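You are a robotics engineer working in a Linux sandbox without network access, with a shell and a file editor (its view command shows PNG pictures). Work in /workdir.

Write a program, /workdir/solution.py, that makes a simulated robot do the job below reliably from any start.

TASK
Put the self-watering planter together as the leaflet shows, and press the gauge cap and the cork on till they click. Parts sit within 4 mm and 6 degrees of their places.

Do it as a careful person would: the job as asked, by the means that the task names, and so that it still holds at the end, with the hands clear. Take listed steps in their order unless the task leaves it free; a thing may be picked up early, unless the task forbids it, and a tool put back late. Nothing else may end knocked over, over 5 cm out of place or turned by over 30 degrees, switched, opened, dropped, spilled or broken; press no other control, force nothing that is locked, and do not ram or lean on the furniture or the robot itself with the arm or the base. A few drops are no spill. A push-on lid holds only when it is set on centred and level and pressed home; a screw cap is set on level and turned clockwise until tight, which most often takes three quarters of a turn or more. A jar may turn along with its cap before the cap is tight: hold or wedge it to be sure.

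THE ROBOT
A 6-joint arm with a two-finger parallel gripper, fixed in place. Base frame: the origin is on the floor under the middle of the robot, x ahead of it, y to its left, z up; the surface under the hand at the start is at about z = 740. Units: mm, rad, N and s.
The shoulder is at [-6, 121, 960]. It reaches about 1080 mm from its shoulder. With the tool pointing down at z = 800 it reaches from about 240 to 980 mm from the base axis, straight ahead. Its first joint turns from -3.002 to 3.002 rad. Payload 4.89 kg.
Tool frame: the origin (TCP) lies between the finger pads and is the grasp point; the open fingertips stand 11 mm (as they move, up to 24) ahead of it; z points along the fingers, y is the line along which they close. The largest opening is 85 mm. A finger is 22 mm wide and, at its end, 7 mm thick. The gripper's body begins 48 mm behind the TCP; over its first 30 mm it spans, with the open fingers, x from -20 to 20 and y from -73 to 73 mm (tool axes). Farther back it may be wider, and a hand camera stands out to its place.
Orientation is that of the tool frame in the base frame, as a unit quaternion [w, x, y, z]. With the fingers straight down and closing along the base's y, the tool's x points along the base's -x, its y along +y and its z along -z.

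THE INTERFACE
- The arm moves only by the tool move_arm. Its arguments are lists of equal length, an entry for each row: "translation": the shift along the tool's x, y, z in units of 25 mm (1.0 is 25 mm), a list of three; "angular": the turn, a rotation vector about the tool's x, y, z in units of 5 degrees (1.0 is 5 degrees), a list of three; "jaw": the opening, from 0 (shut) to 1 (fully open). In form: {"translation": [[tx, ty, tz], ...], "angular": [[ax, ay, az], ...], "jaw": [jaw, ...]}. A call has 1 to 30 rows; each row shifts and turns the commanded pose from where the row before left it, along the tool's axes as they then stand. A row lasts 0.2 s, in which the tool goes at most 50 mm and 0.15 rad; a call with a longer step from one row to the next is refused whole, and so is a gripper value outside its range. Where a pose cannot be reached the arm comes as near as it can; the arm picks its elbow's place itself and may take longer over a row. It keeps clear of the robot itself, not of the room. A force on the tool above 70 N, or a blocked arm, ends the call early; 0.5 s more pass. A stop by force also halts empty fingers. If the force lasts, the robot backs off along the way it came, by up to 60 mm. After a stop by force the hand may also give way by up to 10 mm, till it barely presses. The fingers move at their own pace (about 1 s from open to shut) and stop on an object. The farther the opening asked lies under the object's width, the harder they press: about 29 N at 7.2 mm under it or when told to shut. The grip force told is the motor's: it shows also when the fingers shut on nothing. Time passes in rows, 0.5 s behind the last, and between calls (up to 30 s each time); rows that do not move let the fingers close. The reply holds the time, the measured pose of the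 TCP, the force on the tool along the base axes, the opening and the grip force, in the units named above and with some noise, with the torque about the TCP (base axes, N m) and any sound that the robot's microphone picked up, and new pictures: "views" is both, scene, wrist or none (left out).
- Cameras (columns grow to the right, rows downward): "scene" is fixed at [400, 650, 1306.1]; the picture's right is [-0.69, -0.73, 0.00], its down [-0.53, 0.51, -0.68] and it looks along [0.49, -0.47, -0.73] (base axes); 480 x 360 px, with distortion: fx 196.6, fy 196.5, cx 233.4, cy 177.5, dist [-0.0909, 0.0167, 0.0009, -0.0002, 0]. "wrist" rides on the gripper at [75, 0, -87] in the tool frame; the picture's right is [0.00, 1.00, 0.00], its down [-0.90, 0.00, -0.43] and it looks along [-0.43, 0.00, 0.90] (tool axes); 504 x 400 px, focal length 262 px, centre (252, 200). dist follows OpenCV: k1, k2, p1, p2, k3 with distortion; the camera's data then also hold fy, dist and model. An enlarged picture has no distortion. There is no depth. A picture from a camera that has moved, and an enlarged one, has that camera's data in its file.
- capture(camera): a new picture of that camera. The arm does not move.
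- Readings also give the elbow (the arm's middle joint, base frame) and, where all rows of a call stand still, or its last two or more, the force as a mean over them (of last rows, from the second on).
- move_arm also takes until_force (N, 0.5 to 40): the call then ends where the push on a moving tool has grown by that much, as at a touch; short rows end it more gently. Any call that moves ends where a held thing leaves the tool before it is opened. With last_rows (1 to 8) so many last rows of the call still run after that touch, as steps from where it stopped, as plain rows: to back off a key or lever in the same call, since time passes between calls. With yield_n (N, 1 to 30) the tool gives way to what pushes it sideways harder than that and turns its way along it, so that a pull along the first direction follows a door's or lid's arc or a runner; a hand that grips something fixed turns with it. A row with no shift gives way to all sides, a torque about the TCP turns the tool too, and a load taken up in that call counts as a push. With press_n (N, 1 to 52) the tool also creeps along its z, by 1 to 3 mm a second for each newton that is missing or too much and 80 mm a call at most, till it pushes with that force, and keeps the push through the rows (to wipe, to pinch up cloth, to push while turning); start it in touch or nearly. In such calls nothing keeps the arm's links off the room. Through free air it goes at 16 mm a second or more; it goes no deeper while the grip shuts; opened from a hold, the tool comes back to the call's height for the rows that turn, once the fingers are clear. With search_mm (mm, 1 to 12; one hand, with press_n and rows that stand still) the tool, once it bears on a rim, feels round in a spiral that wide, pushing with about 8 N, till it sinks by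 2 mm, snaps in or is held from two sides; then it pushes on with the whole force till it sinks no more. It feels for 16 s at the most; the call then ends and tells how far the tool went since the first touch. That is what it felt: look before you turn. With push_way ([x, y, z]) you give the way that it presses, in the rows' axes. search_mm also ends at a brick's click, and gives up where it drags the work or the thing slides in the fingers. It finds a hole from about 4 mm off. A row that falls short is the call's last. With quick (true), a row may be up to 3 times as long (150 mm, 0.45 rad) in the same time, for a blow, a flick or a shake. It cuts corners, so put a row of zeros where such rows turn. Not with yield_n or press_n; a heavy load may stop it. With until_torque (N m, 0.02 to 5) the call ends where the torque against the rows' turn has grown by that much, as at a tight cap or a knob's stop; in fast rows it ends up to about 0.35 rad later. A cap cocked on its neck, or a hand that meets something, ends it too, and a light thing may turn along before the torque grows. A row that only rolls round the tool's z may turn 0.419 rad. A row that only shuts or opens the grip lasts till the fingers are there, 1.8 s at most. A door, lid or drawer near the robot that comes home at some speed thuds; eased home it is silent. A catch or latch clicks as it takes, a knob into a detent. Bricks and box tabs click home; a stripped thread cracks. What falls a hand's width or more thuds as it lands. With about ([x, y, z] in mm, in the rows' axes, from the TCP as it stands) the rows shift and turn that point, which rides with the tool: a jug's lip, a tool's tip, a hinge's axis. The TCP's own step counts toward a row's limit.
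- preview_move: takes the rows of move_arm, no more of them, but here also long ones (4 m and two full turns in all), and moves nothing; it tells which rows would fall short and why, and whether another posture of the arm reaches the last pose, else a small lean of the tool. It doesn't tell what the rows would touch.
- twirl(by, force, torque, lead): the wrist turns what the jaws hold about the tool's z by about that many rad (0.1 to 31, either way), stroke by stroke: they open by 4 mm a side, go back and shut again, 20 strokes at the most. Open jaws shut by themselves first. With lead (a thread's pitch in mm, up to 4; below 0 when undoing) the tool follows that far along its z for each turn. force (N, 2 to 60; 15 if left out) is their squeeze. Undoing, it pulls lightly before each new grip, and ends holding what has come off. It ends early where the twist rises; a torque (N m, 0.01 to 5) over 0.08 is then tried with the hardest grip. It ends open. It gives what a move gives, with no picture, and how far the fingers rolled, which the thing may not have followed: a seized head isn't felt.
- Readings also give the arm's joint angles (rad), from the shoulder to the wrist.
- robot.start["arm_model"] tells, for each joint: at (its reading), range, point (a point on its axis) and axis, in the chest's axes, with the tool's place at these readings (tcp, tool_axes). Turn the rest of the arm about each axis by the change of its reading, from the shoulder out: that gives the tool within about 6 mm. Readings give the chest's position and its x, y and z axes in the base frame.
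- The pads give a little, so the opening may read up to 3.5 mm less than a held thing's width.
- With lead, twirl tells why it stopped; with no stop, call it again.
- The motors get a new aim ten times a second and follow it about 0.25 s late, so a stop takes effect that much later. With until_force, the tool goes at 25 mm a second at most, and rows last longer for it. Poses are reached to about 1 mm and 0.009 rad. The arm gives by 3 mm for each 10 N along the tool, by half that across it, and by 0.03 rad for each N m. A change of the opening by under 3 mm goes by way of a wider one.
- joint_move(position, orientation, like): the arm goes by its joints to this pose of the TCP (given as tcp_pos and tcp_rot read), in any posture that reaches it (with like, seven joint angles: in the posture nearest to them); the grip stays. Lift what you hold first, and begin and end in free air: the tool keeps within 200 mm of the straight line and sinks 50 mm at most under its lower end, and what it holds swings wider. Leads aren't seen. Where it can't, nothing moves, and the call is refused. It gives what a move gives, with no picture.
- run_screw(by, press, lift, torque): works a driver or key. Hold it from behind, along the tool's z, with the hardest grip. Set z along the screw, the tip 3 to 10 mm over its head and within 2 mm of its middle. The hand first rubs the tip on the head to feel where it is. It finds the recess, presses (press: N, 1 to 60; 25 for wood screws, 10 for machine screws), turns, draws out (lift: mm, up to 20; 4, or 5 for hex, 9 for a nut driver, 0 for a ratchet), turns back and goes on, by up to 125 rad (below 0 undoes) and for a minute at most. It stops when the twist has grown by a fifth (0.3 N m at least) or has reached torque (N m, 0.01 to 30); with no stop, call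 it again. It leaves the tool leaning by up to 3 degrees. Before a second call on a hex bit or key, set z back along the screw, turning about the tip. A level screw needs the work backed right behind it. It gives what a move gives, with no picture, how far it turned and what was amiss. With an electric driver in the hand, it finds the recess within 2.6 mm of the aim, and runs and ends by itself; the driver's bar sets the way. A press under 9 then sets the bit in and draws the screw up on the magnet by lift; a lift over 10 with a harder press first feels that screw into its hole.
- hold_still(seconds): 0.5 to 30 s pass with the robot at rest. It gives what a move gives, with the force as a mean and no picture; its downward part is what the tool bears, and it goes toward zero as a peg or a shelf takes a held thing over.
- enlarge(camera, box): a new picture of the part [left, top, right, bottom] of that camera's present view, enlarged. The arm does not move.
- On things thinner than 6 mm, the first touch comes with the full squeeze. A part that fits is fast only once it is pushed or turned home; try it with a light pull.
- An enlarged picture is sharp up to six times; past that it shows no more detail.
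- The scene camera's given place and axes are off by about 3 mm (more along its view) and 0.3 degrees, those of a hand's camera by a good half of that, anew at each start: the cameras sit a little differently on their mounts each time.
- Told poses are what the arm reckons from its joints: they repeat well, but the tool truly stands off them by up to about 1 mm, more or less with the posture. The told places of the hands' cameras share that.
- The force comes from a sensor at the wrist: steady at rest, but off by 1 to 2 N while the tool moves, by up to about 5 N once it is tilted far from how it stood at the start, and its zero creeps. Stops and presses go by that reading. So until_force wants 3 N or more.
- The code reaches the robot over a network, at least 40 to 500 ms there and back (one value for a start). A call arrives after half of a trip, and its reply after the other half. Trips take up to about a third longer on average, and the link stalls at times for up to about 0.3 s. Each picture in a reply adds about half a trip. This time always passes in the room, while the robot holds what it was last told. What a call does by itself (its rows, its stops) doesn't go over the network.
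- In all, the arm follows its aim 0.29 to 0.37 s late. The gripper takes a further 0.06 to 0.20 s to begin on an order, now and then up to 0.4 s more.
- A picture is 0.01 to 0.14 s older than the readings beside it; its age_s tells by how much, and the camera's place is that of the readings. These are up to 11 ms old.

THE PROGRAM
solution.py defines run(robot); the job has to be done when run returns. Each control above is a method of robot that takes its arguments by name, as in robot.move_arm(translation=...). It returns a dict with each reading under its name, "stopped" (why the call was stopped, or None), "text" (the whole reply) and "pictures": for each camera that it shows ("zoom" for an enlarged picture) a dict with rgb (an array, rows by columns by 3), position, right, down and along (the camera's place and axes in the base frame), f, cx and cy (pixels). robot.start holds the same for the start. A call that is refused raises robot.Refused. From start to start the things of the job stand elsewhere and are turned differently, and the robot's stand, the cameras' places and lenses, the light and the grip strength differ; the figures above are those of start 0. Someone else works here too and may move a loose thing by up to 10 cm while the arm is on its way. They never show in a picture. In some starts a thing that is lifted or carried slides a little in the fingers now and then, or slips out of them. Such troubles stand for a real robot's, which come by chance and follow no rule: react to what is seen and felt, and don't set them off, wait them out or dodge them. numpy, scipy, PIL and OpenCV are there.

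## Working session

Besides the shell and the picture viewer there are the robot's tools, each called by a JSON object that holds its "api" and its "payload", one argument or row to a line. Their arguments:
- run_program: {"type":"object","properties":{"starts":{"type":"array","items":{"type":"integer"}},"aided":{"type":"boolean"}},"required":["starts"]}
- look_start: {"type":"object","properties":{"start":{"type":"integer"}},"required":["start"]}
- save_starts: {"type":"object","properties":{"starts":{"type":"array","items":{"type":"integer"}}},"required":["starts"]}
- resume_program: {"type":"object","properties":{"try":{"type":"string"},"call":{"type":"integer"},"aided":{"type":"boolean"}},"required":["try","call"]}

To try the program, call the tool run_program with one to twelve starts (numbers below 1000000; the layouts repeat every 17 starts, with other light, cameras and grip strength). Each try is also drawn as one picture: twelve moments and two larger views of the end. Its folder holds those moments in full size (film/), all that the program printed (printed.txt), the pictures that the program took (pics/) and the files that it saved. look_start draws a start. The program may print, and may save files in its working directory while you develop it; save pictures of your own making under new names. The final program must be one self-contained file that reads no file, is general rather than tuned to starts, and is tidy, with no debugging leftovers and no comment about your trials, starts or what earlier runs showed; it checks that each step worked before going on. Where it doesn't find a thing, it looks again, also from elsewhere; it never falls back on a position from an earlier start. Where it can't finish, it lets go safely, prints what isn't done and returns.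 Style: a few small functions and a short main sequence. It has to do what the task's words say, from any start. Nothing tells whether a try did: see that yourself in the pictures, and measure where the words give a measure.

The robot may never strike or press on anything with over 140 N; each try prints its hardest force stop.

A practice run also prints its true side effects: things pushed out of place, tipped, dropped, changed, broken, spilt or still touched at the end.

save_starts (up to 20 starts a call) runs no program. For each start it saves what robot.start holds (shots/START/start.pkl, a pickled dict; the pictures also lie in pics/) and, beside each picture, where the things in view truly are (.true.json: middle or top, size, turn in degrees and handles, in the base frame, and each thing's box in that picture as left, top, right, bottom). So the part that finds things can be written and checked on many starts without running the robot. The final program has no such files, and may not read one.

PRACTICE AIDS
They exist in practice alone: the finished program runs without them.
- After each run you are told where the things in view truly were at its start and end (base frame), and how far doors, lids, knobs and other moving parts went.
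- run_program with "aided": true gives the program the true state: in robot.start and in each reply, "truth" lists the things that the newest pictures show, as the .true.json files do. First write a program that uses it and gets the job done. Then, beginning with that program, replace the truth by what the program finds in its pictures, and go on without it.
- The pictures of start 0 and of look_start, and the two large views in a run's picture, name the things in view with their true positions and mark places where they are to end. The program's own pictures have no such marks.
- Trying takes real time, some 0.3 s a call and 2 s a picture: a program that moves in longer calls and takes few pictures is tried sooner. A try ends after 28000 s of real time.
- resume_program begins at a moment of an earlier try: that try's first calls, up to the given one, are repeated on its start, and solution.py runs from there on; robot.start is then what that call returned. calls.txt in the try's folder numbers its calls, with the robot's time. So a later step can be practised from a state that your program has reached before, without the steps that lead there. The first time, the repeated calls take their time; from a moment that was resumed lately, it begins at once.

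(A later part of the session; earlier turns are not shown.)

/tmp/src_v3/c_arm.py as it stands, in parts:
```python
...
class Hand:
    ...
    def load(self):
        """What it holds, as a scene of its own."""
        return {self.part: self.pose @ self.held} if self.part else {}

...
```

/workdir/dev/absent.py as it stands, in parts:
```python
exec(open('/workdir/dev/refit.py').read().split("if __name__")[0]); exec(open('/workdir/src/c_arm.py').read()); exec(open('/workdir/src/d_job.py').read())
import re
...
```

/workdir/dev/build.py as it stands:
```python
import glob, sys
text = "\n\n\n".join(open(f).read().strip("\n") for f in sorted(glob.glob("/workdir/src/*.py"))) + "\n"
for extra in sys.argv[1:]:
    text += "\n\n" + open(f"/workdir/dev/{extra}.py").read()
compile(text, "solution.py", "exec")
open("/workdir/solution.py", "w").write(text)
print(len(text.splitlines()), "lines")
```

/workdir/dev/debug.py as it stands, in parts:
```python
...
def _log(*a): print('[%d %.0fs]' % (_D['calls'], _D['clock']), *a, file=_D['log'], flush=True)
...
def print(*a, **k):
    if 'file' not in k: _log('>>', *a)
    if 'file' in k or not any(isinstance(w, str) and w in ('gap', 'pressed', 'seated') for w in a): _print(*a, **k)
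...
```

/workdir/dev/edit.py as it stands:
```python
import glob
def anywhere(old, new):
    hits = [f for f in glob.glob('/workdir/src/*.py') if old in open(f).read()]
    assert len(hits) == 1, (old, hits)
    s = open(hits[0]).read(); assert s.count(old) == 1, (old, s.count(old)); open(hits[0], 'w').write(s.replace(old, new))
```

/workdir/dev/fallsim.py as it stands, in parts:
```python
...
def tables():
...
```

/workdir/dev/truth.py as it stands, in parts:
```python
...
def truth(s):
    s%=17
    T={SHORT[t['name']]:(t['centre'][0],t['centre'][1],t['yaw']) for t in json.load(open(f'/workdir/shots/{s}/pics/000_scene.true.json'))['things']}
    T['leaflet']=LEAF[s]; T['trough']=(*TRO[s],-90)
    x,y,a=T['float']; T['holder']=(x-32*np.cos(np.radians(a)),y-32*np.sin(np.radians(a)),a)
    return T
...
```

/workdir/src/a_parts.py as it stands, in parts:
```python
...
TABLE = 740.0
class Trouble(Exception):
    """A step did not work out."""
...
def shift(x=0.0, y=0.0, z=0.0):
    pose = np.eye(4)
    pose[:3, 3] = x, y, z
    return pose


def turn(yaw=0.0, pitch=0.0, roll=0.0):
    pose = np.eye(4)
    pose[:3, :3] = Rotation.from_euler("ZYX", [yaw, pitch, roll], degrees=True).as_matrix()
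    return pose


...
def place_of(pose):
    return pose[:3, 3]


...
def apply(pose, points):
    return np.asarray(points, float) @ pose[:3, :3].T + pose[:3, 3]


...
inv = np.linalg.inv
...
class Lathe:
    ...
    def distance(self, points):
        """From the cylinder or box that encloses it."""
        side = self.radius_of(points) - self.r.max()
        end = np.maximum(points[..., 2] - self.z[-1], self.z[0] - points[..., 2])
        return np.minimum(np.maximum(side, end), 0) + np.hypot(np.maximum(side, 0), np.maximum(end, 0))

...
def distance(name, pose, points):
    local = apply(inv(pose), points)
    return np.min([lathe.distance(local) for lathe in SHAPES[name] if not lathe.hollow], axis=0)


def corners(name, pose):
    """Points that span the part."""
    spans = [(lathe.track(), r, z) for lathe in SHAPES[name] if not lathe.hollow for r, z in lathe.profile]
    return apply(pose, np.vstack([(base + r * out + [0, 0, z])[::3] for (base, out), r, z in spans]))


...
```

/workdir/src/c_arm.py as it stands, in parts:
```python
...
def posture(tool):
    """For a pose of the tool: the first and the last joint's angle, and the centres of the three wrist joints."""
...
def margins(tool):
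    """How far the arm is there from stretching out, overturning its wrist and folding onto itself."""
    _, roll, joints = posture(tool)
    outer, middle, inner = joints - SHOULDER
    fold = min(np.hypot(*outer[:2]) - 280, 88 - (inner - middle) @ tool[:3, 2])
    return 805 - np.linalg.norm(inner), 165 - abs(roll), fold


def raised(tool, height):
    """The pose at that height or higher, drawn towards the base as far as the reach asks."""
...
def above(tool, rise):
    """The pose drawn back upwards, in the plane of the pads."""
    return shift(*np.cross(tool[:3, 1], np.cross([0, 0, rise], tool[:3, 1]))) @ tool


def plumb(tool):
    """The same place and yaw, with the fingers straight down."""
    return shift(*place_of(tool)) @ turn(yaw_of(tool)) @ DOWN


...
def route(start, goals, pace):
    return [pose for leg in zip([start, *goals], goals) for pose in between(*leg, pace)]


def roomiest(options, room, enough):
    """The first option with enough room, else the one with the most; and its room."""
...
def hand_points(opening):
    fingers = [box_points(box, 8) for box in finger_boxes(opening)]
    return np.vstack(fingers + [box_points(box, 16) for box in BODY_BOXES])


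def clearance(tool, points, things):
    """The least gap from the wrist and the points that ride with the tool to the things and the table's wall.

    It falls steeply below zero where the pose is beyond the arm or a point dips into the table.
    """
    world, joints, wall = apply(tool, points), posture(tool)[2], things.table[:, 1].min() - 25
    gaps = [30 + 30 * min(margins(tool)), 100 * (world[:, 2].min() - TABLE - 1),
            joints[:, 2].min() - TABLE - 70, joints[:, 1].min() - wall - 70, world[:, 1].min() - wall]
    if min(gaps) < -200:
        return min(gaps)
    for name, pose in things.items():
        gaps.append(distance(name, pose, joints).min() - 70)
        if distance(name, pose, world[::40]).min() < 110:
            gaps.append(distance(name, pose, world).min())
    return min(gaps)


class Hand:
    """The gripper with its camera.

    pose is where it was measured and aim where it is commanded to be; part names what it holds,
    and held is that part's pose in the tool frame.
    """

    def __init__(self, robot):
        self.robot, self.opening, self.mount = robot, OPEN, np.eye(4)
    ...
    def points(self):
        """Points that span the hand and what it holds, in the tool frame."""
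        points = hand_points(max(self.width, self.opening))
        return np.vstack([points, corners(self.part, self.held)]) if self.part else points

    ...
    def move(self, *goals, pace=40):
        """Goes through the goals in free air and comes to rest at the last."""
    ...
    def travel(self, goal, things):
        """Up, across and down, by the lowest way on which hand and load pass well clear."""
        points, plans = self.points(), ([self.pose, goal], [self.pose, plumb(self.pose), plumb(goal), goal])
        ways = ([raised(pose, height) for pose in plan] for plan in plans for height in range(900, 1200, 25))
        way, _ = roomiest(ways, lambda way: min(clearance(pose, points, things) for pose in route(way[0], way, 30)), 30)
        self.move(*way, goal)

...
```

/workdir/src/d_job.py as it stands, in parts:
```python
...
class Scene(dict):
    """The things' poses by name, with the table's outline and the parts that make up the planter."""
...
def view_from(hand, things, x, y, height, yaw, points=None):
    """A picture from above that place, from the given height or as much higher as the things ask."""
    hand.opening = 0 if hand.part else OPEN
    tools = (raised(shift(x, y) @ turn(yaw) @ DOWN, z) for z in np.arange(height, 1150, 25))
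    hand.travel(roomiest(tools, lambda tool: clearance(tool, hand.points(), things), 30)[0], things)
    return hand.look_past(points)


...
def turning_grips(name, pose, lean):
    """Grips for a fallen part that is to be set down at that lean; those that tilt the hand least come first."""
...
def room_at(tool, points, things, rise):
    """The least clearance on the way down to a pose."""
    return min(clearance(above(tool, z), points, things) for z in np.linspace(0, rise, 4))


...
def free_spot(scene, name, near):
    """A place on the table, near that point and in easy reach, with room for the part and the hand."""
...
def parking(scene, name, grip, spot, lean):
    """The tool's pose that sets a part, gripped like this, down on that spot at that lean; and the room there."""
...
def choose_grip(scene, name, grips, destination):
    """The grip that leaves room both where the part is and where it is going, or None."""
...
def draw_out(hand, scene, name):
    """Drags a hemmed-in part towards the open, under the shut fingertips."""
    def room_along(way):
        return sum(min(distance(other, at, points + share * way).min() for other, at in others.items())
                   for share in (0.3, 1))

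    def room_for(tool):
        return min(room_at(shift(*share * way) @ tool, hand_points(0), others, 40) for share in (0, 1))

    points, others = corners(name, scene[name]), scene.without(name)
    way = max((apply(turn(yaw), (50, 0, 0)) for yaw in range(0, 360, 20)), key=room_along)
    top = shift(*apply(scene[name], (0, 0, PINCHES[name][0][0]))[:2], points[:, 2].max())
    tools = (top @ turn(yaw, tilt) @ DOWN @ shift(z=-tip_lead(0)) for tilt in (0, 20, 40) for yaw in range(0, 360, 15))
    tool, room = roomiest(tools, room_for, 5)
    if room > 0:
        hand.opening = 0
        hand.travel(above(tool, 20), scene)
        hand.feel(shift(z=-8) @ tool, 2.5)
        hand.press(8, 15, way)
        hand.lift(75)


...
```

```bash
cd /workdir && cat > /tmp/e1.py <<'EOF'
exec(open('/workdir/dev/edit.py').read())
s = open('/workdir/src/c_arm.py').read()
a = s.index('def clearance('); b = s.index('class Hand:')
s = s[:a] + '''def bounds(tool, points, table):
    """How far a pose keeps within the arm's limits, and the wrist and the points off the table and its wall."""
    world, joints, wall = apply(tool, points), posture(tool)[2], table[:, 1].min() - 25
    return min(*margins(tool), *(world.min(0)[1:] - (wall, TABLE + 1)), *(joints.min(0)[1:] - (wall, TABLE) - 70))


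def clearance(tool, points, things):
    """The least gap, up to 30 mm, from the wrist and the points that ride with the tool to the things."""
    world, joints, gaps = apply(tool, points), posture(tool)[2], [30]
    for name, pose in things.items():
        gaps.append(distance(name, pose, joints).min() - 70)
        if distance(name, pose, world[::40]).min() < 110:
            gaps.append(distance(name, pose, world).min())
    return min(gaps)


def room_along(tools, points, things, strictness=1):
    """The least clearance in these poses, less so much for each mm or degree that they are out of bounds."""
    penalty = strictness * min(0, *(bounds(tool, points, things.table) for tool in tools))
    return penalty if penalty < -200 else penalty + min(clearance(tool, points, things) for tool in tools)


''' + s[b:]
open('/workdir/src/c_arm.py', 'w').write(s)
anywhere('''        way, _ = roomiest(ways, lambda way: min(clearance(pose, points, things) for pose in route(way[0], way, 30)), 30)
        self.move(*way, goal)''', '''        way, room = roomiest(ways, lambda way: room_along(route(way[0], way, 30), points, things), 30)
        if room < -10:
            raise Trouble("there is no clear way")
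        self.move(*way, goal)''')
anywhere('lambda tool: clearance(tool, hand.points(), things), 30)', 'lambda tool: room_along([tool], hand.points(), things), 30)')
anywhere('''    return min(clearance(above(tool, z), points, things) for z in np.linspace(0, rise, 4))''',
 '''    return room_along([above(tool, z) for z in np.linspace(0, rise, 4)], points, things, 30)''')
anywhere('''    def room_along(way):''', '''    def openness(way):''')
anywhere('key=room_along)', 'key=openness)')
EOF
python3 /tmp/e1.py && python3 dev/build.py && cat dev/debug.py && cat dev/replay.py && cat dev/griptest.py
```

```text
1311 lines
# ---- development hooks
import pickle, time
np.set_printoptions(suppress=True, precision=2, linewidth=200)
_SHORT = {'clay wick':'wick','bamboo cover':'cover','green potted succulent':'green','orange potted succulent':'orange','blue potted succulent':'blue','gauge tube':'tube','red float':'float','gauge cap':'cap','filler cork':'cork','ceramic trough':'trough','gauge holder':'holder','planter leaflet':'leaflet'}
_D = dict(n=0, truth={}, calls=0, clock=0, hand=None, log=open('log.txt', 'w'))
def _log(*a): print('[%d %.0fs]' % (_D['calls'], _D['clock']), *a, file=_D['log'], flush=True)
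_print = print
def print(*a, **k):
    if 'file' not in k: _log('>>', *a)
    if 'file' in k or not any(isinstance(w, str) and w in ('gap', 'pressed', 'seated') for w in a): _print(*a, **k)
class _Spy:
    def __init__(s, r): s.r = r; s.start = r.start; s.Refused = r.Refused; s.see(r.start, 'start', {})
    def see(s, rep, what, kw):
        _D['clock'] = rep.get('clock', _D['clock'])
        for t in rep.get('truth', []):
            n = _SHORT.get(t['name'], t['name']); old = _D['truth'].get(n); _D['truth'][n] = t
            if old and 'centre' in t and np.linalg.norm(np.subtract(t['centre'], old['centre'])) > 2.5 or old and abs(old.get('tilt', 0) - t.get('tilt', 0)) > 1: _log('   truth', n, old['centre'], '->', t['centre'], t.get('yaw'), t.get('tilt'), t.get('foot_top_z'))
        if what == 'move_arm':
            opt = {k: v for k, v in kw.items() if k not in ('translation', 'angular', 'jaw', 'push_way')}
            _log('      mv', len(kw['jaw']), opt or '', rep['tcp_pos'], 'F', rep['wrist_force'], 'w', rep['width'], rep.get('heard', ''), (rep['stopped'] or '')[:90], 'SHORT' if 'reach' in rep['text'] else '')
    def __getattr__(s, what):
        def call(**kw):
            rep = getattr(s.r, what)(**kw); _D['calls'] += 1; s.see(rep, what, kw); return rep
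        return call
_view_init = View.__init__
def _vi(s, picture, tool, width, mount):
    _view_init(s, picture, tool, width, mount); s.args = (picture, tool.copy(), width, mount.copy())
View.__init__ = _vi
def _overlay(v, name, pose, others):
    im = np.clip((v.args[0]['rgb'][:, :, ::-1] / 255.) ** .65 * 255, 0, 255).astype(np.uint8)
    im = cv2.resize(im, None, fx=1.5, fy=1.5, interpolation=cv2.INTER_CUBIC)
    P, _ = visible_edges(v, name, pose, others)
    for u, w in (v.pixels(apply(pose, P)) + .5) * 1.5 - .5: cv2.circle(im, (int(round(u)), int(round(w))), 1, (0, 255, 0), -1)
    return im
_fit = fit
def fit(views, name, pose, others, frame, spread, *more):
    import sys
    out, share = _fit(views, name, pose, others, frame, spread, *more)
    who = sys._getframe(1).f_code.co_name
    if who in ('recognise', 'examine', '<genexpr>'): return out, share
    d = inv(frame) @ out @ inv(pose) @ frame
    t = _D['truth'].get(name); err = ''
    if t and 'centre' in t and name != 'leaflet':
        c = corners(name, out); err = 'err %s dz %.1f' % (apply(out, (0, 0, np.ptp(corners(name, np.eye(4))[:, 2]) / 2))[:2] - t['centre'][:2], c[:, 2].min() - t['foot_top_z'][0])
    _D['n'] += 1
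    _log('fit%03d' % _D['n'], who, name, 'a=%.2f' % share, 'at', place_of(out).round(1), 'yaw %.1f' % yaw_of(out), 'd', place_of(d).round(1), Rotation.from_matrix(d[:3, :3]).as_rotvec(degrees=True).round(1), err)
    if who != 'recognise':
        cv2.imwrite('f%03d_%s_%s.jpg' % (_D['n'], who, name), _overlay(views[-1], name, out, others))
        pickle.dump(dict(views=[v.args for v in views], name=name, pose=pose, others=dict(others), frame=frame, spread=spread, out=out, truth=t), open('f%03d_%s_%s.pkl' % (_D['n'], who, name), 'wb'))
    return out, share
_calibrate = calibrate
def calibrate(hand, scene):
    _calibrate(hand, scene); _log('mount', place_of(hand.mount), Rotation.from_matrix(hand.mount[:3, :3]).as_rotvec(degrees=True), 'trough', place_of(scene['trough']), yaw_of(scene['trough']))
_insert = insert
def insert(hand, step, goal, attempt):
    out = _insert(hand, step, goal, attempt); _log('>>', hand.part, 'gap', (place_of(hand.pose) - place_of(goal)).round(1), 'snap' if hand.clicked else ''); return out
_top = press_on_top
def press_on_top(hand, scene, name):
    _top(hand, scene, name); _log('>>', name, 'top press', hand.clicked)
_seated = is_seated
def is_seated(hand, scene, name):
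    out = _seated(hand, scene, name); _log('>>', name, 'seated' if out else 'NOT SEATED', 'snap' if hand.clicked else ''); return out
_locate = locate
def locate(hand, scene, name):
    out = _locate(hand, scene, name); t = _D['truth'].get(name)
    _log('>>', 'located', name, *((corners(name, scene[name]).mean(0).round(), 'lean %.0f' % lean_of(scene[name])) if out else ['NOT']), *(('truth', t['centre'], t['tilt']) if t else ())); return out
_recognise = recognise
def recognise(views, name, rests, others, table, area):
    t = time.process_time(); out = _recognise(views, name, rests, others, table, area)
    _log('   recog', name, len(views), None if out is None else (corners(name, out).mean(0).round(), round(lean_of(out)), round(agreement(views, name, out, others), 2)), '%.1fs' % (time.process_time() - t))
    import sys
    if sys._getframe(1).f_code.co_name != 'survey':
        _D['n'] += 1; pickle.dump(dict(views=[v.args for v in views], name=name, rests=rests, others=dict(others), table=table, area=area, out=out, truth=_D['truth'].get(name), all=dict(_D['truth'])), open('r%03d_%s.pkl' % (_D['n'], name), 'wb'))
        if out is not None: cv2.imwrite('r%03d_%s.jpg' % (_D['n'], name), _overlay(views[-2], name, out, others))
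    return out
_examine = examine
def examine(views, name, guess, others):
    t = time.process_time(); out, share = _examine(views, name, guess, others); _D['n'] += 1
    _log('   examine', name, corners(name, out).mean(0).round(), round(lean_of(out)), '%.2f %.1fs' % (share, time.process_time() - t))
    cv2.imwrite('e%03d_%s.jpg' % (_D['n'], name), np.hstack([cv2.resize(_overlay(v, name, out, others), (400, 320)) for v in views])); return out, share
_draw = draw_out
def draw_out(hand, scene, name):
    before = _D['truth'][name]['centre']; _draw(hand, scene, name); _log('>>', name, 'drawn', before, _D['truth'][name]['centre'], _D['truth'][name]['tilt'])
_run = run
def run(robot):
    t = time.process_time()
    try: _run(_Spy(robot))
    except Trouble as e: print('TROUBLE', e)
    finally: _log('cpu', time.process_time() - t)
"""Builds Views from the pictures of a run folder (no readings needed)."""
import sys, json, glob, pickle, numpy as np, cv2
text = "\n\n".join(open(f).read() for f in sorted(glob.glob('/workdir/src/*.py')))
exec(compile(text, 'src', 'exec'))
np.set_printoptions(suppress=True, precision=2, linewidth=200)
EYE = shift(75, 0, -87); EYE[:3, :3] = Rotation.from_matrix(np.array([[0, 1, 0], [-.9032, 0, -.4293], [-.4293, 0, .9032]]).T).as_matrix()
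def picture(run, n):
    p = json.load(open(f'/workdir/runs/{run}/pics/{n:03d}_zoom.json')); p['rgb'] = cv2.imread(f'/workdir/runs/{run}/pics/{n:03d}_zoom.png')[:, :, ::-1].copy(); return p
def view_of(run, n, mount=np.eye(4), width=85):
    p = picture(run, n); cam = shift(*p['position']); cam[:3, :3] = Rotation.from_matrix(np.stack([p['right'], p['down'], p['along']], 1)).as_matrix()
    v = View(p, cam @ inv(EYE), width, mount); v.rgb = p['rgb']; return v
def overlay(v, name, pose, others):
    im = np.clip((v.rgb[:, :, ::-1] / 255.) ** .65 * 255, 0, 255).astype(np.uint8).copy()
    if pose is not None:
        P, _ = visible_edges(v, name, pose, others)
        for u, w in v.pixels(apply(pose, P)): cv2.circle(im, (int(round(u)), int(round(w))), 1, (0, 255, 0), -1)
    return im
def unpack(a):
    p = dict(a[0]); 
    if p['rgb'].ndim < 3: p['rgb'] = cv2.imdecode(p['rgb'], cv2.IMREAD_COLOR)
    v = View(p, *a[1:]); v.rgb = p['rgb']; return v
def sheet(ims, cols, path, size=(300, 240)):
    ims = [cv2.resize(i, size, interpolation=cv2.INTER_AREA) for i in ims]
    ims += [0 * ims[0]] * (-len(ims) % cols)
    cv2.imwrite(path, np.vstack([np.hstack(ims[k:k + cols]) for k in range(0, len(ims), cols)]))
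def label(im, text):
    cv2.putText(im, text, (5, 30), 0, 1.0, (0, 255, 255), 2); return im
"""Which of the saved falls can be gripped."""
exec(open('/workdir/dev/replay.py').read())
import time
for name in sys.argv[1:]:
    out = []
    for f in sorted(glob.glob(f'/workdir/runs/034_*/found_{name}.pkl')):
        d = pickle.load(open(f.replace('found_', 'fall_'), 'rb')); t = d['truth'][name]
        flat, fa, pose, share = pickle.load(open(f, 'rb'))
        if fa > share - .08: pose = flat
        scene = Scene({n: p for n, p in d['scene'].items() if n in ('leaflet',) or n not in d['truth'] or np.linalg.norm(place_of(p)[:2] - d['truth'][n]['centre'][:2]) < 10}, d['table'])
        if distance('trough', scene['trough'], np.array(t['centre'])) < 0: continue
        for n in list(STEPS)[:list(STEPS).index(name)]: scene[n] = seat_of(scene, n)
        scene[name] = pose
        if name in FALLEN and lean_of(pose) > 30:
            spot = free_spot(scene, name, place_of(pose))
            for lean in (0, FALLEN[name][0]):
                grip = choose_grip(scene, name, turning_grips(name, pose, lean), lambda grip: parking(scene, name, grip, spot, lean))
                if grip is not None: break
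            how = 'up' if lean == 0 else 'lay'
        else:
            grip = choose_grip(scene, name, upright_grips(name, pose), lambda grip: placing(scene, name, grip.held)); how = 'put'
        near = min((distance(n, p, corners(name, pose)).min(), n) for n, p in scene.without(name).items())
        out.append('%s t%d ' % (f.split('start')[1][:2], t['tilt']) + ('NONE(%s %.0f)' % near[::-1] if grip is None else '%s %.0f' % (how, room_to_take(scene, name, grip, 8))))
    print(name, ' | '.join(out), flush=True)
```

```bash
cd /workdir; cat > /tmp/t60.py <<'EOF'
exec(open('/workdir/dev/replay.py').read())
d = pickle.load(open(glob.glob('/workdir/runs/035_start60/f041*.pkl')[0], 'rb'))
table = pickle.load(open(sorted(glob.glob('/workdir/runs/035_start60/r*_green.pkl'))[-1], 'rb'))['table']
print(table.min(0), table.max(0))
scene = Scene(d['others'], table); name = 'green'; pose = scene[name]
spot = free_spot(scene, name, place_of(pose))
grip = choose_grip(scene, name, turning_grips(name, pose, 0), lambda grip: parking(scene, name, grip, spot, 0))
tool = shift(z=50) @ d['out'] @ inv(grip.held); del scene[name]
goal, room = parking(scene, name, grip, spot, 0); goal = shift(z=60) @ goal
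print('start', place_of(tool), tool[:3, 2], 'roll %.0f' % posture(tool)[1], 'goal', place_of(goal), goal[:3, 2], 'roll %.0f' % posture(goal)[1], room)
points = np.vstack([hand_points(56), corners(name, grip.held)])
for extra in (0, 1, 3, 8, -3, -8):
    t2 = shift(*place_of(tool)) @ turn(extra) @ shift(*-place_of(tool)) @ tool
    print('roll', posture(t2)[1], [round(room_along(route(w[0], w, 30), points, scene)) for w in ([raised(p, h) for p in plan] for plan in ([t2, goal], [t2, plumb(t2), plumb(goal), goal]) for h in range(900, 1200, 25))])
EOF
OMP_NUM_THREADS=1 python3 /tmp/t60.py
```

```text
[ 302. -368.] [1148.  874.]
start [862.48 186.85 851.33] [ 0.35 -0.23 -0.91] roll 165 goal [580.97 169.4  856.08] [-0.45  0.77 -0.45] roll -25 24.107476631494336
roll 164.59728281101465 [-6, 15, 30, 30, 30, 25, 16, 6, -5, -17, -29, -41, 13, 30, 30, 30, 30, 30, 30, 30, 30, 30, 30, 30]
roll 165.68089613534556 [-7, 15, 29, 29, 29, 26, 16, 6, -5, -17, -29, -41, 12, 29, 29, 29, 29, 29, 29, 29, 29, 29, 29, 29]
roll 167.84204598325147 [-9, 13, 27, 27, 27, 26, 17, 6, -4, -16, -28, -41, 10, 27, 27, 27, 27, 27, 27, 27, 27, 27, 27, 27]
roll 173.20987902183361 [-15, 7, 22, 22, 22, 22, 18, 8, -3, -15, -27, -39, 5, 22, 22, 22, 22, 22, 22, 22, 22, 22, 22, 22]
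roll 161.33433544753726 [-6, 15, 30, 30, 30, 25, 15, 5, -6, -17, -30, -42, 13, 30, 30, 30, 30, 30, 30, 30, 30, 30, 30, 30]
roll 155.85675629197834 [-6, 15, 30, 30, 30, 24, 14, 4, -7, -19, -31, -43, 13, 30, 30, 30, 30, 30, 30, 30, 30, 30, 30, 30]
```

```bash
cd /workdir && (OMP_NUM_THREADS=1 timeout 550 python3 dev/griptest.py wick cover green orange > /tmp/g1.txt 2>&1 & OMP_NUM_THREADS=1 timeout 550 python3 dev/griptest.py tube float cap cork blue > /tmp/g2.txt 2>&1; wait); cat /tmp/g1.txt /tmp/g2.txt
```

```text
wick 52 t0 put 15 | 54 t0 NONE(cover 19) | 55 t0 put 7 | 56 t90 lay 30 | 57 t9 lay 15 | 58 t0 put 30 | 59 t0 put 30 | 60 t90 NONE(trough 3) | 61 t0 NONE(trough 24)
cover 52 t175 NONE(blue 61) | 53 t14 put 30 | 54 t141 NONE(leaflet -1) | 55 t0 put 6 | 56 t147 NONE(trough 15) | 57 t0 put 30 | 59 t0 put 30 | 60 t16 put 30 | 61 t29 put 30
green 52 t79 up 9 | 54 t79 up -2 | 55 t79 up 30 | 57 t0 put 24 | 59 t0 put 15 | 60 t39 up 7 | 61 t79 up 16
orange 52 t81 up 12 | 53 t79 up 18 | 54 t79 up 4 | 55 t79 NONE(blue -2) | 56 t79 up 30 | 58 t0 put 19 | 59 t79 up 30
tube 53 t87 up 1 | 54 t49 up 16 | 55 t87 up 1 | 57 t2 put 4 | 61 t87 up 30
float 53 t90 up 23 | 54 t90 lay 3 | 55 t90 lay 30 | 61 t90 up 21
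cap 53 t0 put 15 | 54 t90 up 30 | 55 t0 put 14 | 58 t0 put 30 | 59 t48 up 2 | 60 t90 up 1
cork 55 t67 up 30 | 57 t97 NONE(trough -2)
blue 52 t79 up 29 | 53 t79 up 30 | 54 t0 put 30 | 56 t87 up 30 | 58 t79 up 30 | 60 t63 up -1 | 61 t0 put 21
```

```bash
cd /workdir && cat dev/gripplan.py; ls dev; cat dev/truth.py | head -30
```

```text
"""the upright grips chosen in all layouts"""
import sys; __name__='x'; exec(open('/workdir/dev/fallsim.py').read())
for s in range(17):
    out=[]
    for n in STEPS:
        sc=scene_for(s,n); g=choose_grip(sc,n,upright_grips(n,sc[n]),lambda g: placing(sc,n,g.held))
        if g is None: out.append(n+':NONE'); continue
        sp,room=roomiest(SPARES,lambda k: room_to_take(sc,n,g,k),3); t=180-lean_of(g.held); d=placing(sc,n,g.held)[1]
        if t>1 or sp<20 or room<10 or d<4: out.append('%s t%.0f s%d r%.0f d%.1f'%(n,t,sp,room,d))
    print(s,' | '.join(out))
absent.py
base.py
brief.py
build.py
calib.py
cradle.py
debug.py
drop.py
edit.py
exp1.py
extest.py
falls.py
fallsim.py
gripplan.py
griptest.py
heldstat.py
heldvar.py
heldwide.py
knock.py
lab.py
leaf.png
lib.py
m1.png
m2.png
masktest.py
meas.py
mont.py
offset.py
probe.py
proto.py
refit.py
replay.py
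roughtest.py
s_a.png
s_b.png
softpress.py
sum.py
survtest.py
tables.pkl
truth.py
v1.py
v4.py
import json, glob, numpy as np
LEAF={0:(1034,422,-86),1:(971,382,-90),2:(899,234,-88),3:(951,339,-104),4:(938,265,-95),5:(1032,420,-89),6:(879,317,-80),7:(939,205,-91),8:(911,434,-90),9:(960,379,-88),10:(1044,218,-87),11:(968,417,-90),12:(1033,414,-88),13:(969,363,-93),14:(1070,361,-97),15:(987,262,-86),16:(955,283,-90)}
TRO={0:(770,300),1:(720,200),2:(670,150),3:(720,250),4:(670,250),5:(770,300),6:(670,150),7:(670,200),8:(670,300),9:(770,250),10:(770,200),11:(720,300),12:(770,300),13:(720,250),14:(820,200),15:(720,200),16:(670,200)}
SHORT={'clay wick':'wick','bamboo cover':'cover','green potted succulent':'green','orange potted succulent':'orange','blue potted succulent':'blue','gauge tube':'tube','red float':'float','gauge cap':'cap','filler cork':'cork','ceramic trough':'trough','gauge holder':'holder','planter leaflet':'leaflet'}
def truth(s):
    s%=17
    T={SHORT[t['name']]:(t['centre'][0],t['centre'][1],t['yaw']) for t in json.load(open(f'/workdir/shots/{s}/pics/000_scene.true.json'))['things']}
    T['leaflet']=LEAF[s]; T['trough']=(*TRO[s],-90)
    x,y,a=T['float']; T['holder']=(x-32*np.cos(np.radians(a)),y-32*np.sin(np.radians(a)),a)
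    return T
def rundir(s): return f'/workdir/runs/{"006" if s<9 else "007"}_start{s}'
```

```bash
cd /workdir && cat dev/fallsim.py; OMP_NUM_THREADS=1 timeout 550 python3 dev/gripplan.py; python3 - <<'EOF'
exec(open('/workdir/dev/truth.py').read())
import pickle
T=pickle.load(open('/workdir/dev/tables.pkl','rb'))
for s in range(17):
    t=truth(s); tab=T[s]
    n=min(t,key=lambda k:t[k][1]); print(s, 'table ymin %.0f'%tab[:,1].min(), n, t[n][1], 'gap %.0f'%(t[n][1]-tab[:,1].min()))
EOF
```

```text
"""how often a fallen part can be gripped: python3 dev/fallsim.py seed n"""
exec(open('/workdir/dev/lib.py').read()); exec(open('/workdir/src/c_arm.py').read()); exec(open('/workdir/src/d_job.py').read())
import os
def tables():
    f='/workdir/dev/tables.pkl'
    if not os.path.exists(f):
        T={}
        for s in range(17):
            r=glob.glob(f'/workdir/runs/00[67]_start{s}')[0]
            T[s]=table_outline([mkview(f) for f in sorted(glob.glob(r+'/pics/*wrist.png'))[1:5]],AREA)
        pickle.dump(T,open(f,'wb'))
    return pickle.load(open(f,'rb'))
def scene_for(s,name):
    T=truth(s); sc=Scene({n:tpose(n,t) for n,t in T.items()},tables()[s])
    for n in STEPS:
        if n==name: break
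        sc[n]=seat_of(sc,n); sc.planter.append(n)
    return sc
def gap(sc,name,p):
    pts=corners(name,p); pts=np.vstack([pts,(pts+pts.mean(0))/2])
    return min(distance(o,a,pts).min() for o,a in sc.items() if o!=name)
def fallen(rng,s,name):
    sc=scene_for(s,name); home=place_of(sc[name])
    while True:
        lean=rng.choice({'float':[90],'cap':[90,90,90,90,180],'cork':[68,68,90,180]}.get(name,FALLEN[name]))
        rest=resting(name,turn(roll=90) if name=='wick' else turn(pitch=lean)); rest=shift(*-corners(name,rest).mean(0)[:2])@rest
        p=shift(*(home[:2]+rng.normal(0,40,2)),TABLE)@turn(rng.uniform(0,360))@rest
        if gap(sc,name,p)>0: break
    d=p[:3,1]*rng.choice([-2,2])
    for k in range(int(rng.uniform(0,{'cap':100,'tube':50}.get(name,25))) if lean!=180 and name!='wick' else 0):
        if gap(sc,name,shift(*d)@p)<0: break
        p=shift(*d)@p
    sc[name]=shift(z=rng.uniform(-2,1))@p@turn(pitch=rng.uniform(-2,2)*is_round(name))
    return sc
def cases(seed,n):
    rng=np.random.default_rng(seed)
    for k in range(n):
        for name in ('wick','green','tube','float','cap','cork'):
            s=int(rng.integers(17)); yield s,name,fallen(rng,s,name)
if __name__=='__main__':
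    res={}
    for s,name,sc in cases(int(sys.argv[1]),int(sys.argv[2])):
        t0=time.time(); spot=free_spot(sc,name,place_of(sc[name])); out='none'
        for lean in (0,FALLEN[name][0]):
            g=choose_grip(sc,name,turning_grips(name,sc[name],lean),lambda held: parking(sc,name,held,spot,lean))
            if g is not None: out=90*bool(lean); break
        for k in range(3):
            if out=='none' or not lean: break
            sc[name]=parking(sc,name,g,spot,lean)[0]@g.held; spot=free_spot(sc,name,place_of(sc[name]))
            for lean in (0,FALLEN[name][0]):
                g=choose_grip(sc,name,turning_grips(name,sc[name],lean),lambda held: parking(sc,name,held,spot,lean))
                if g is not None: break
            if lean: print('   again',s,name,k,place_of(spot),'yaw %.0f'%yaw_of(sc[name]),g is None)
            if g is None: break
        res.setdefault(name,[]).append(out); res.setdefault('t',[]).append(round(time.time()-t0))
        if out!='none' and 0: print('   ',s,name,out,g.width,'tilt %.0f roll %.2f'%(180-lean_of(sc[name]@inv(g.held)),(sc[name]@inv(g.held))[2,1]))
        if out=='none': print(s,name,corners(name,sc[name]).mean(0).round(),'lean %.0f yaw %.0f gap %.0f'%(lean_of(sc[name]),yaw_of(sc[name]),gap(sc,name,sc[name])),flush=True)
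    print('max t',max(res.pop('t')))
    for n,r in res.items(): print(n,{k:r.count(k) for k in (0,90,'none')})
0 cap t0 s20 r6 d12.6 | cork t16 s20 r26 d8.2
1 
2 wick t16 s20 r30 d30.0 | cork t8 s20 r19 d13.1
3 cap t24 s20 r27 d12.2
4 
5 tube t8 s20 r28 d30.0 | cork t8 s20 r18 d20.3
6 
7 wick t8 s20 r30 d30.0
8 cork t8 s20 r25 d13.1
9 wick t8 s20 r30 d30.0 | cork t8 s20 r16 d13.1
10 
11 cap t16 s20 r11 d12.3 | cork t8 s20 r30 d13.1
12 cap t16 s20 r20 d12.3
13 cork t8 s20 r30 d13.1
14 float t16 s20 r30 d30.0
15 
16 wick t8 s20 r30 d30.0 | cap t8 s20 r16 d12.4
0 table ymin -322 blue -102.0 gap 220
1 table ymin -422 orange -172.0 gap 250
2 table ymin -472 tube -189.0 gap 283
3 table ymin -368 tube -73.0 gap 295
4 table ymin -372 orange -142.0 gap 230
5 table ymin -320 blue -91.0 gap 229
6 table ymin -474 tube -262.0 gap 212
7 table ymin -424 blue -207.0 gap 217
8 table ymin -320 green -56.0 gap 264
9 table ymin -378 blue -133.0 gap 245
10 table ymin -426 blue -187.0 gap 239
11 table ymin -320 tube -127.0 gap 193
12 table ymin -320 tube -84.0 gap 236
13 table ymin -368 blue -166.0 gap 202
14 table ymin -422 blue -136.0 gap 286
15 table ymin -420 green -149.0 gap 271
16 table ymin -422 orange -141.0 gap 281
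```

```bash
cd /workdir && sed -i 's/table\[:, 1\].min() - 25/table[:, 1].min() - 10/' src/c_arm.py && OMP_NUM_THREADS=1 timeout 550 python3 dev/gripplan.py; cat dev/extest.py
```

```text
0 cap t0 s20 r6 d12.6 | cork t16 s20 r26 d8.2
1 
2 wick t16 s20 r30 d30.0 | cork t8 s20 r19 d13.1
3 cap t24 s20 r27 d12.2
4 
5 tube t8 s20 r28 d30.0 | cork t8 s20 r18 d20.3
6 
7 wick t8 s20 r30 d30.0
8 cork t8 s20 r25 d13.1
9 wick t8 s20 r30 d30.0 | cork t8 s20 r16 d13.1
10 
11 cap t16 s20 r11 d12.3 | cork t8 s20 r30 d13.1
12 cap t16 s20 r20 d12.3
13 cork t8 s20 r30 d13.1
14 float t16 s20 r30 d30.0
15 
16 wick t8 s20 r30 d30.0 | cap t8 s20 r16 d12.4
"""Tests the close-up pose finder on the saved falls: python3 dev/extest.py names... """
exec(open('/workdir/dev/replay.py').read())
import os, time
exec(os.environ.get('SET', ''))
HEIGHT = {n: np.ptp(corners(n, np.eye(4))[:, 2]) for n in STEPS}
def middle_of(name, pose): return apply(pose, (0, 0, HEIGHT[name] / 2))
ims = []; SAVE = {}
for name in sys.argv[1:]:
    for f in sorted(glob.glob(f'/workdir/runs/034_*/fall_{name}.pkl')):
        d = pickle.load(open(f, 'rb'))
        if len(d['close']) < 3 or os.environ.get('ONLY') and f.split('start')[1][:2] not in os.environ['ONLY']: continue
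        views = [unpack(a) for a in d['close']][:int(os.environ.get('NV', 3))]; t = d['truth'][name]
        others = Scene({n: p for n, p in d['scene'].items() if n in ('leaflet',) or n not in d['truth'] or np.linalg.norm(place_of(p)[:2] - d['truth'][n]['centre'][:2]) < 10}, d['table'])
        rng = np.random.default_rng(1); x, y = np.array(t['centre'][:2]) + rng.uniform(-10, 10, 2)
        t0 = time.time(); half = np.abs(corners(name, shift(z=-HEIGHT[name] / 2))).max() + 55
        rests = [others.standing(name)] + [resting(name, turn(pitch=lean)) for lean in FALLEN.get(name, [])] + [resting(name, turn(roll=90))] * (name == 'wick')
        if distance('trough', others['trough'], np.array(t['centre'])) < 0: rests = [shift(z=7) @ r for r in rests]; known = others.without('trough')
        else: known = others
        if t['foot_top_z'][0] > 790: rests += [shift(z=85) @ r for r in rests]
        flat = recognise(views, name, rests, known, others.table, np.array([(x - half, y - half), (x + half, y + half)]))
        fa = 0 if flat is None else agreement(views, name, flat, others)
        guess = shift(x, y, TABLE) if flat is None else flat
        pose, share = examine(views, name, guess, others)
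        ferr = -1 if flat is None else np.linalg.norm(middle_of(name, flat) - t['centre']); fdt = 0 if flat is None else lean_of(flat) - t['tilt']
        err = middle_of(name, pose) - t['centre']; dt = lean_of(pose) - t['tilt']
        if name == 'wick': dt = min(abs(dt), abs(180 - lean_of(pose) - t['tilt']))
        SAVE[f] = (flat, fa, pose, share); pickle.dump(SAVE[f], open(f.replace('fall_', 'found_'), 'wb'))
        ok = np.linalg.norm(err) < 6 and abs(dt) < 8
        print(f.split('start')[1][:2], name, 't%d' % t['tilt'], 'OK ' if ok else 'BAD', 'a=%.2f' % share, 'err', err.round(), 'dt %.0f' % dt, '| flat a=%.2f err %.0f dt %.0f' % (fa, ferr, fdt), '%.0fs' % (time.time() - t0), flush=True)
        if not ok: ims += [label(overlay(v, name, pose, others), f"{f.split('start')[1][:2]} {name}") for v in views[:3]]
if ims: sheet(ims, 6, os.environ.get('OUT', '/tmp/m.png'), (260, 208))
```

```bash
cd /workdir && cat >> dev/debug.py <<'EOF'
_roomiest = roomiest
def roomiest(options, room, enough):
    import sys
    out = _roomiest(options, room, enough)
    if sys._getframe(1).f_code.co_name == 'travel' and out[1] < 25: _log('>>', 'way %.0f' % out[1], sys._getframe(2).f_code.co_name)
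    return out
EOF
python3 dev/build.py debug lab; (OMP_NUM_THREADS=1 nohup python3 dev/extest.py cap cork > /tmp/ex1.txt 2>&1 &)
```

```text
1440 lines
```

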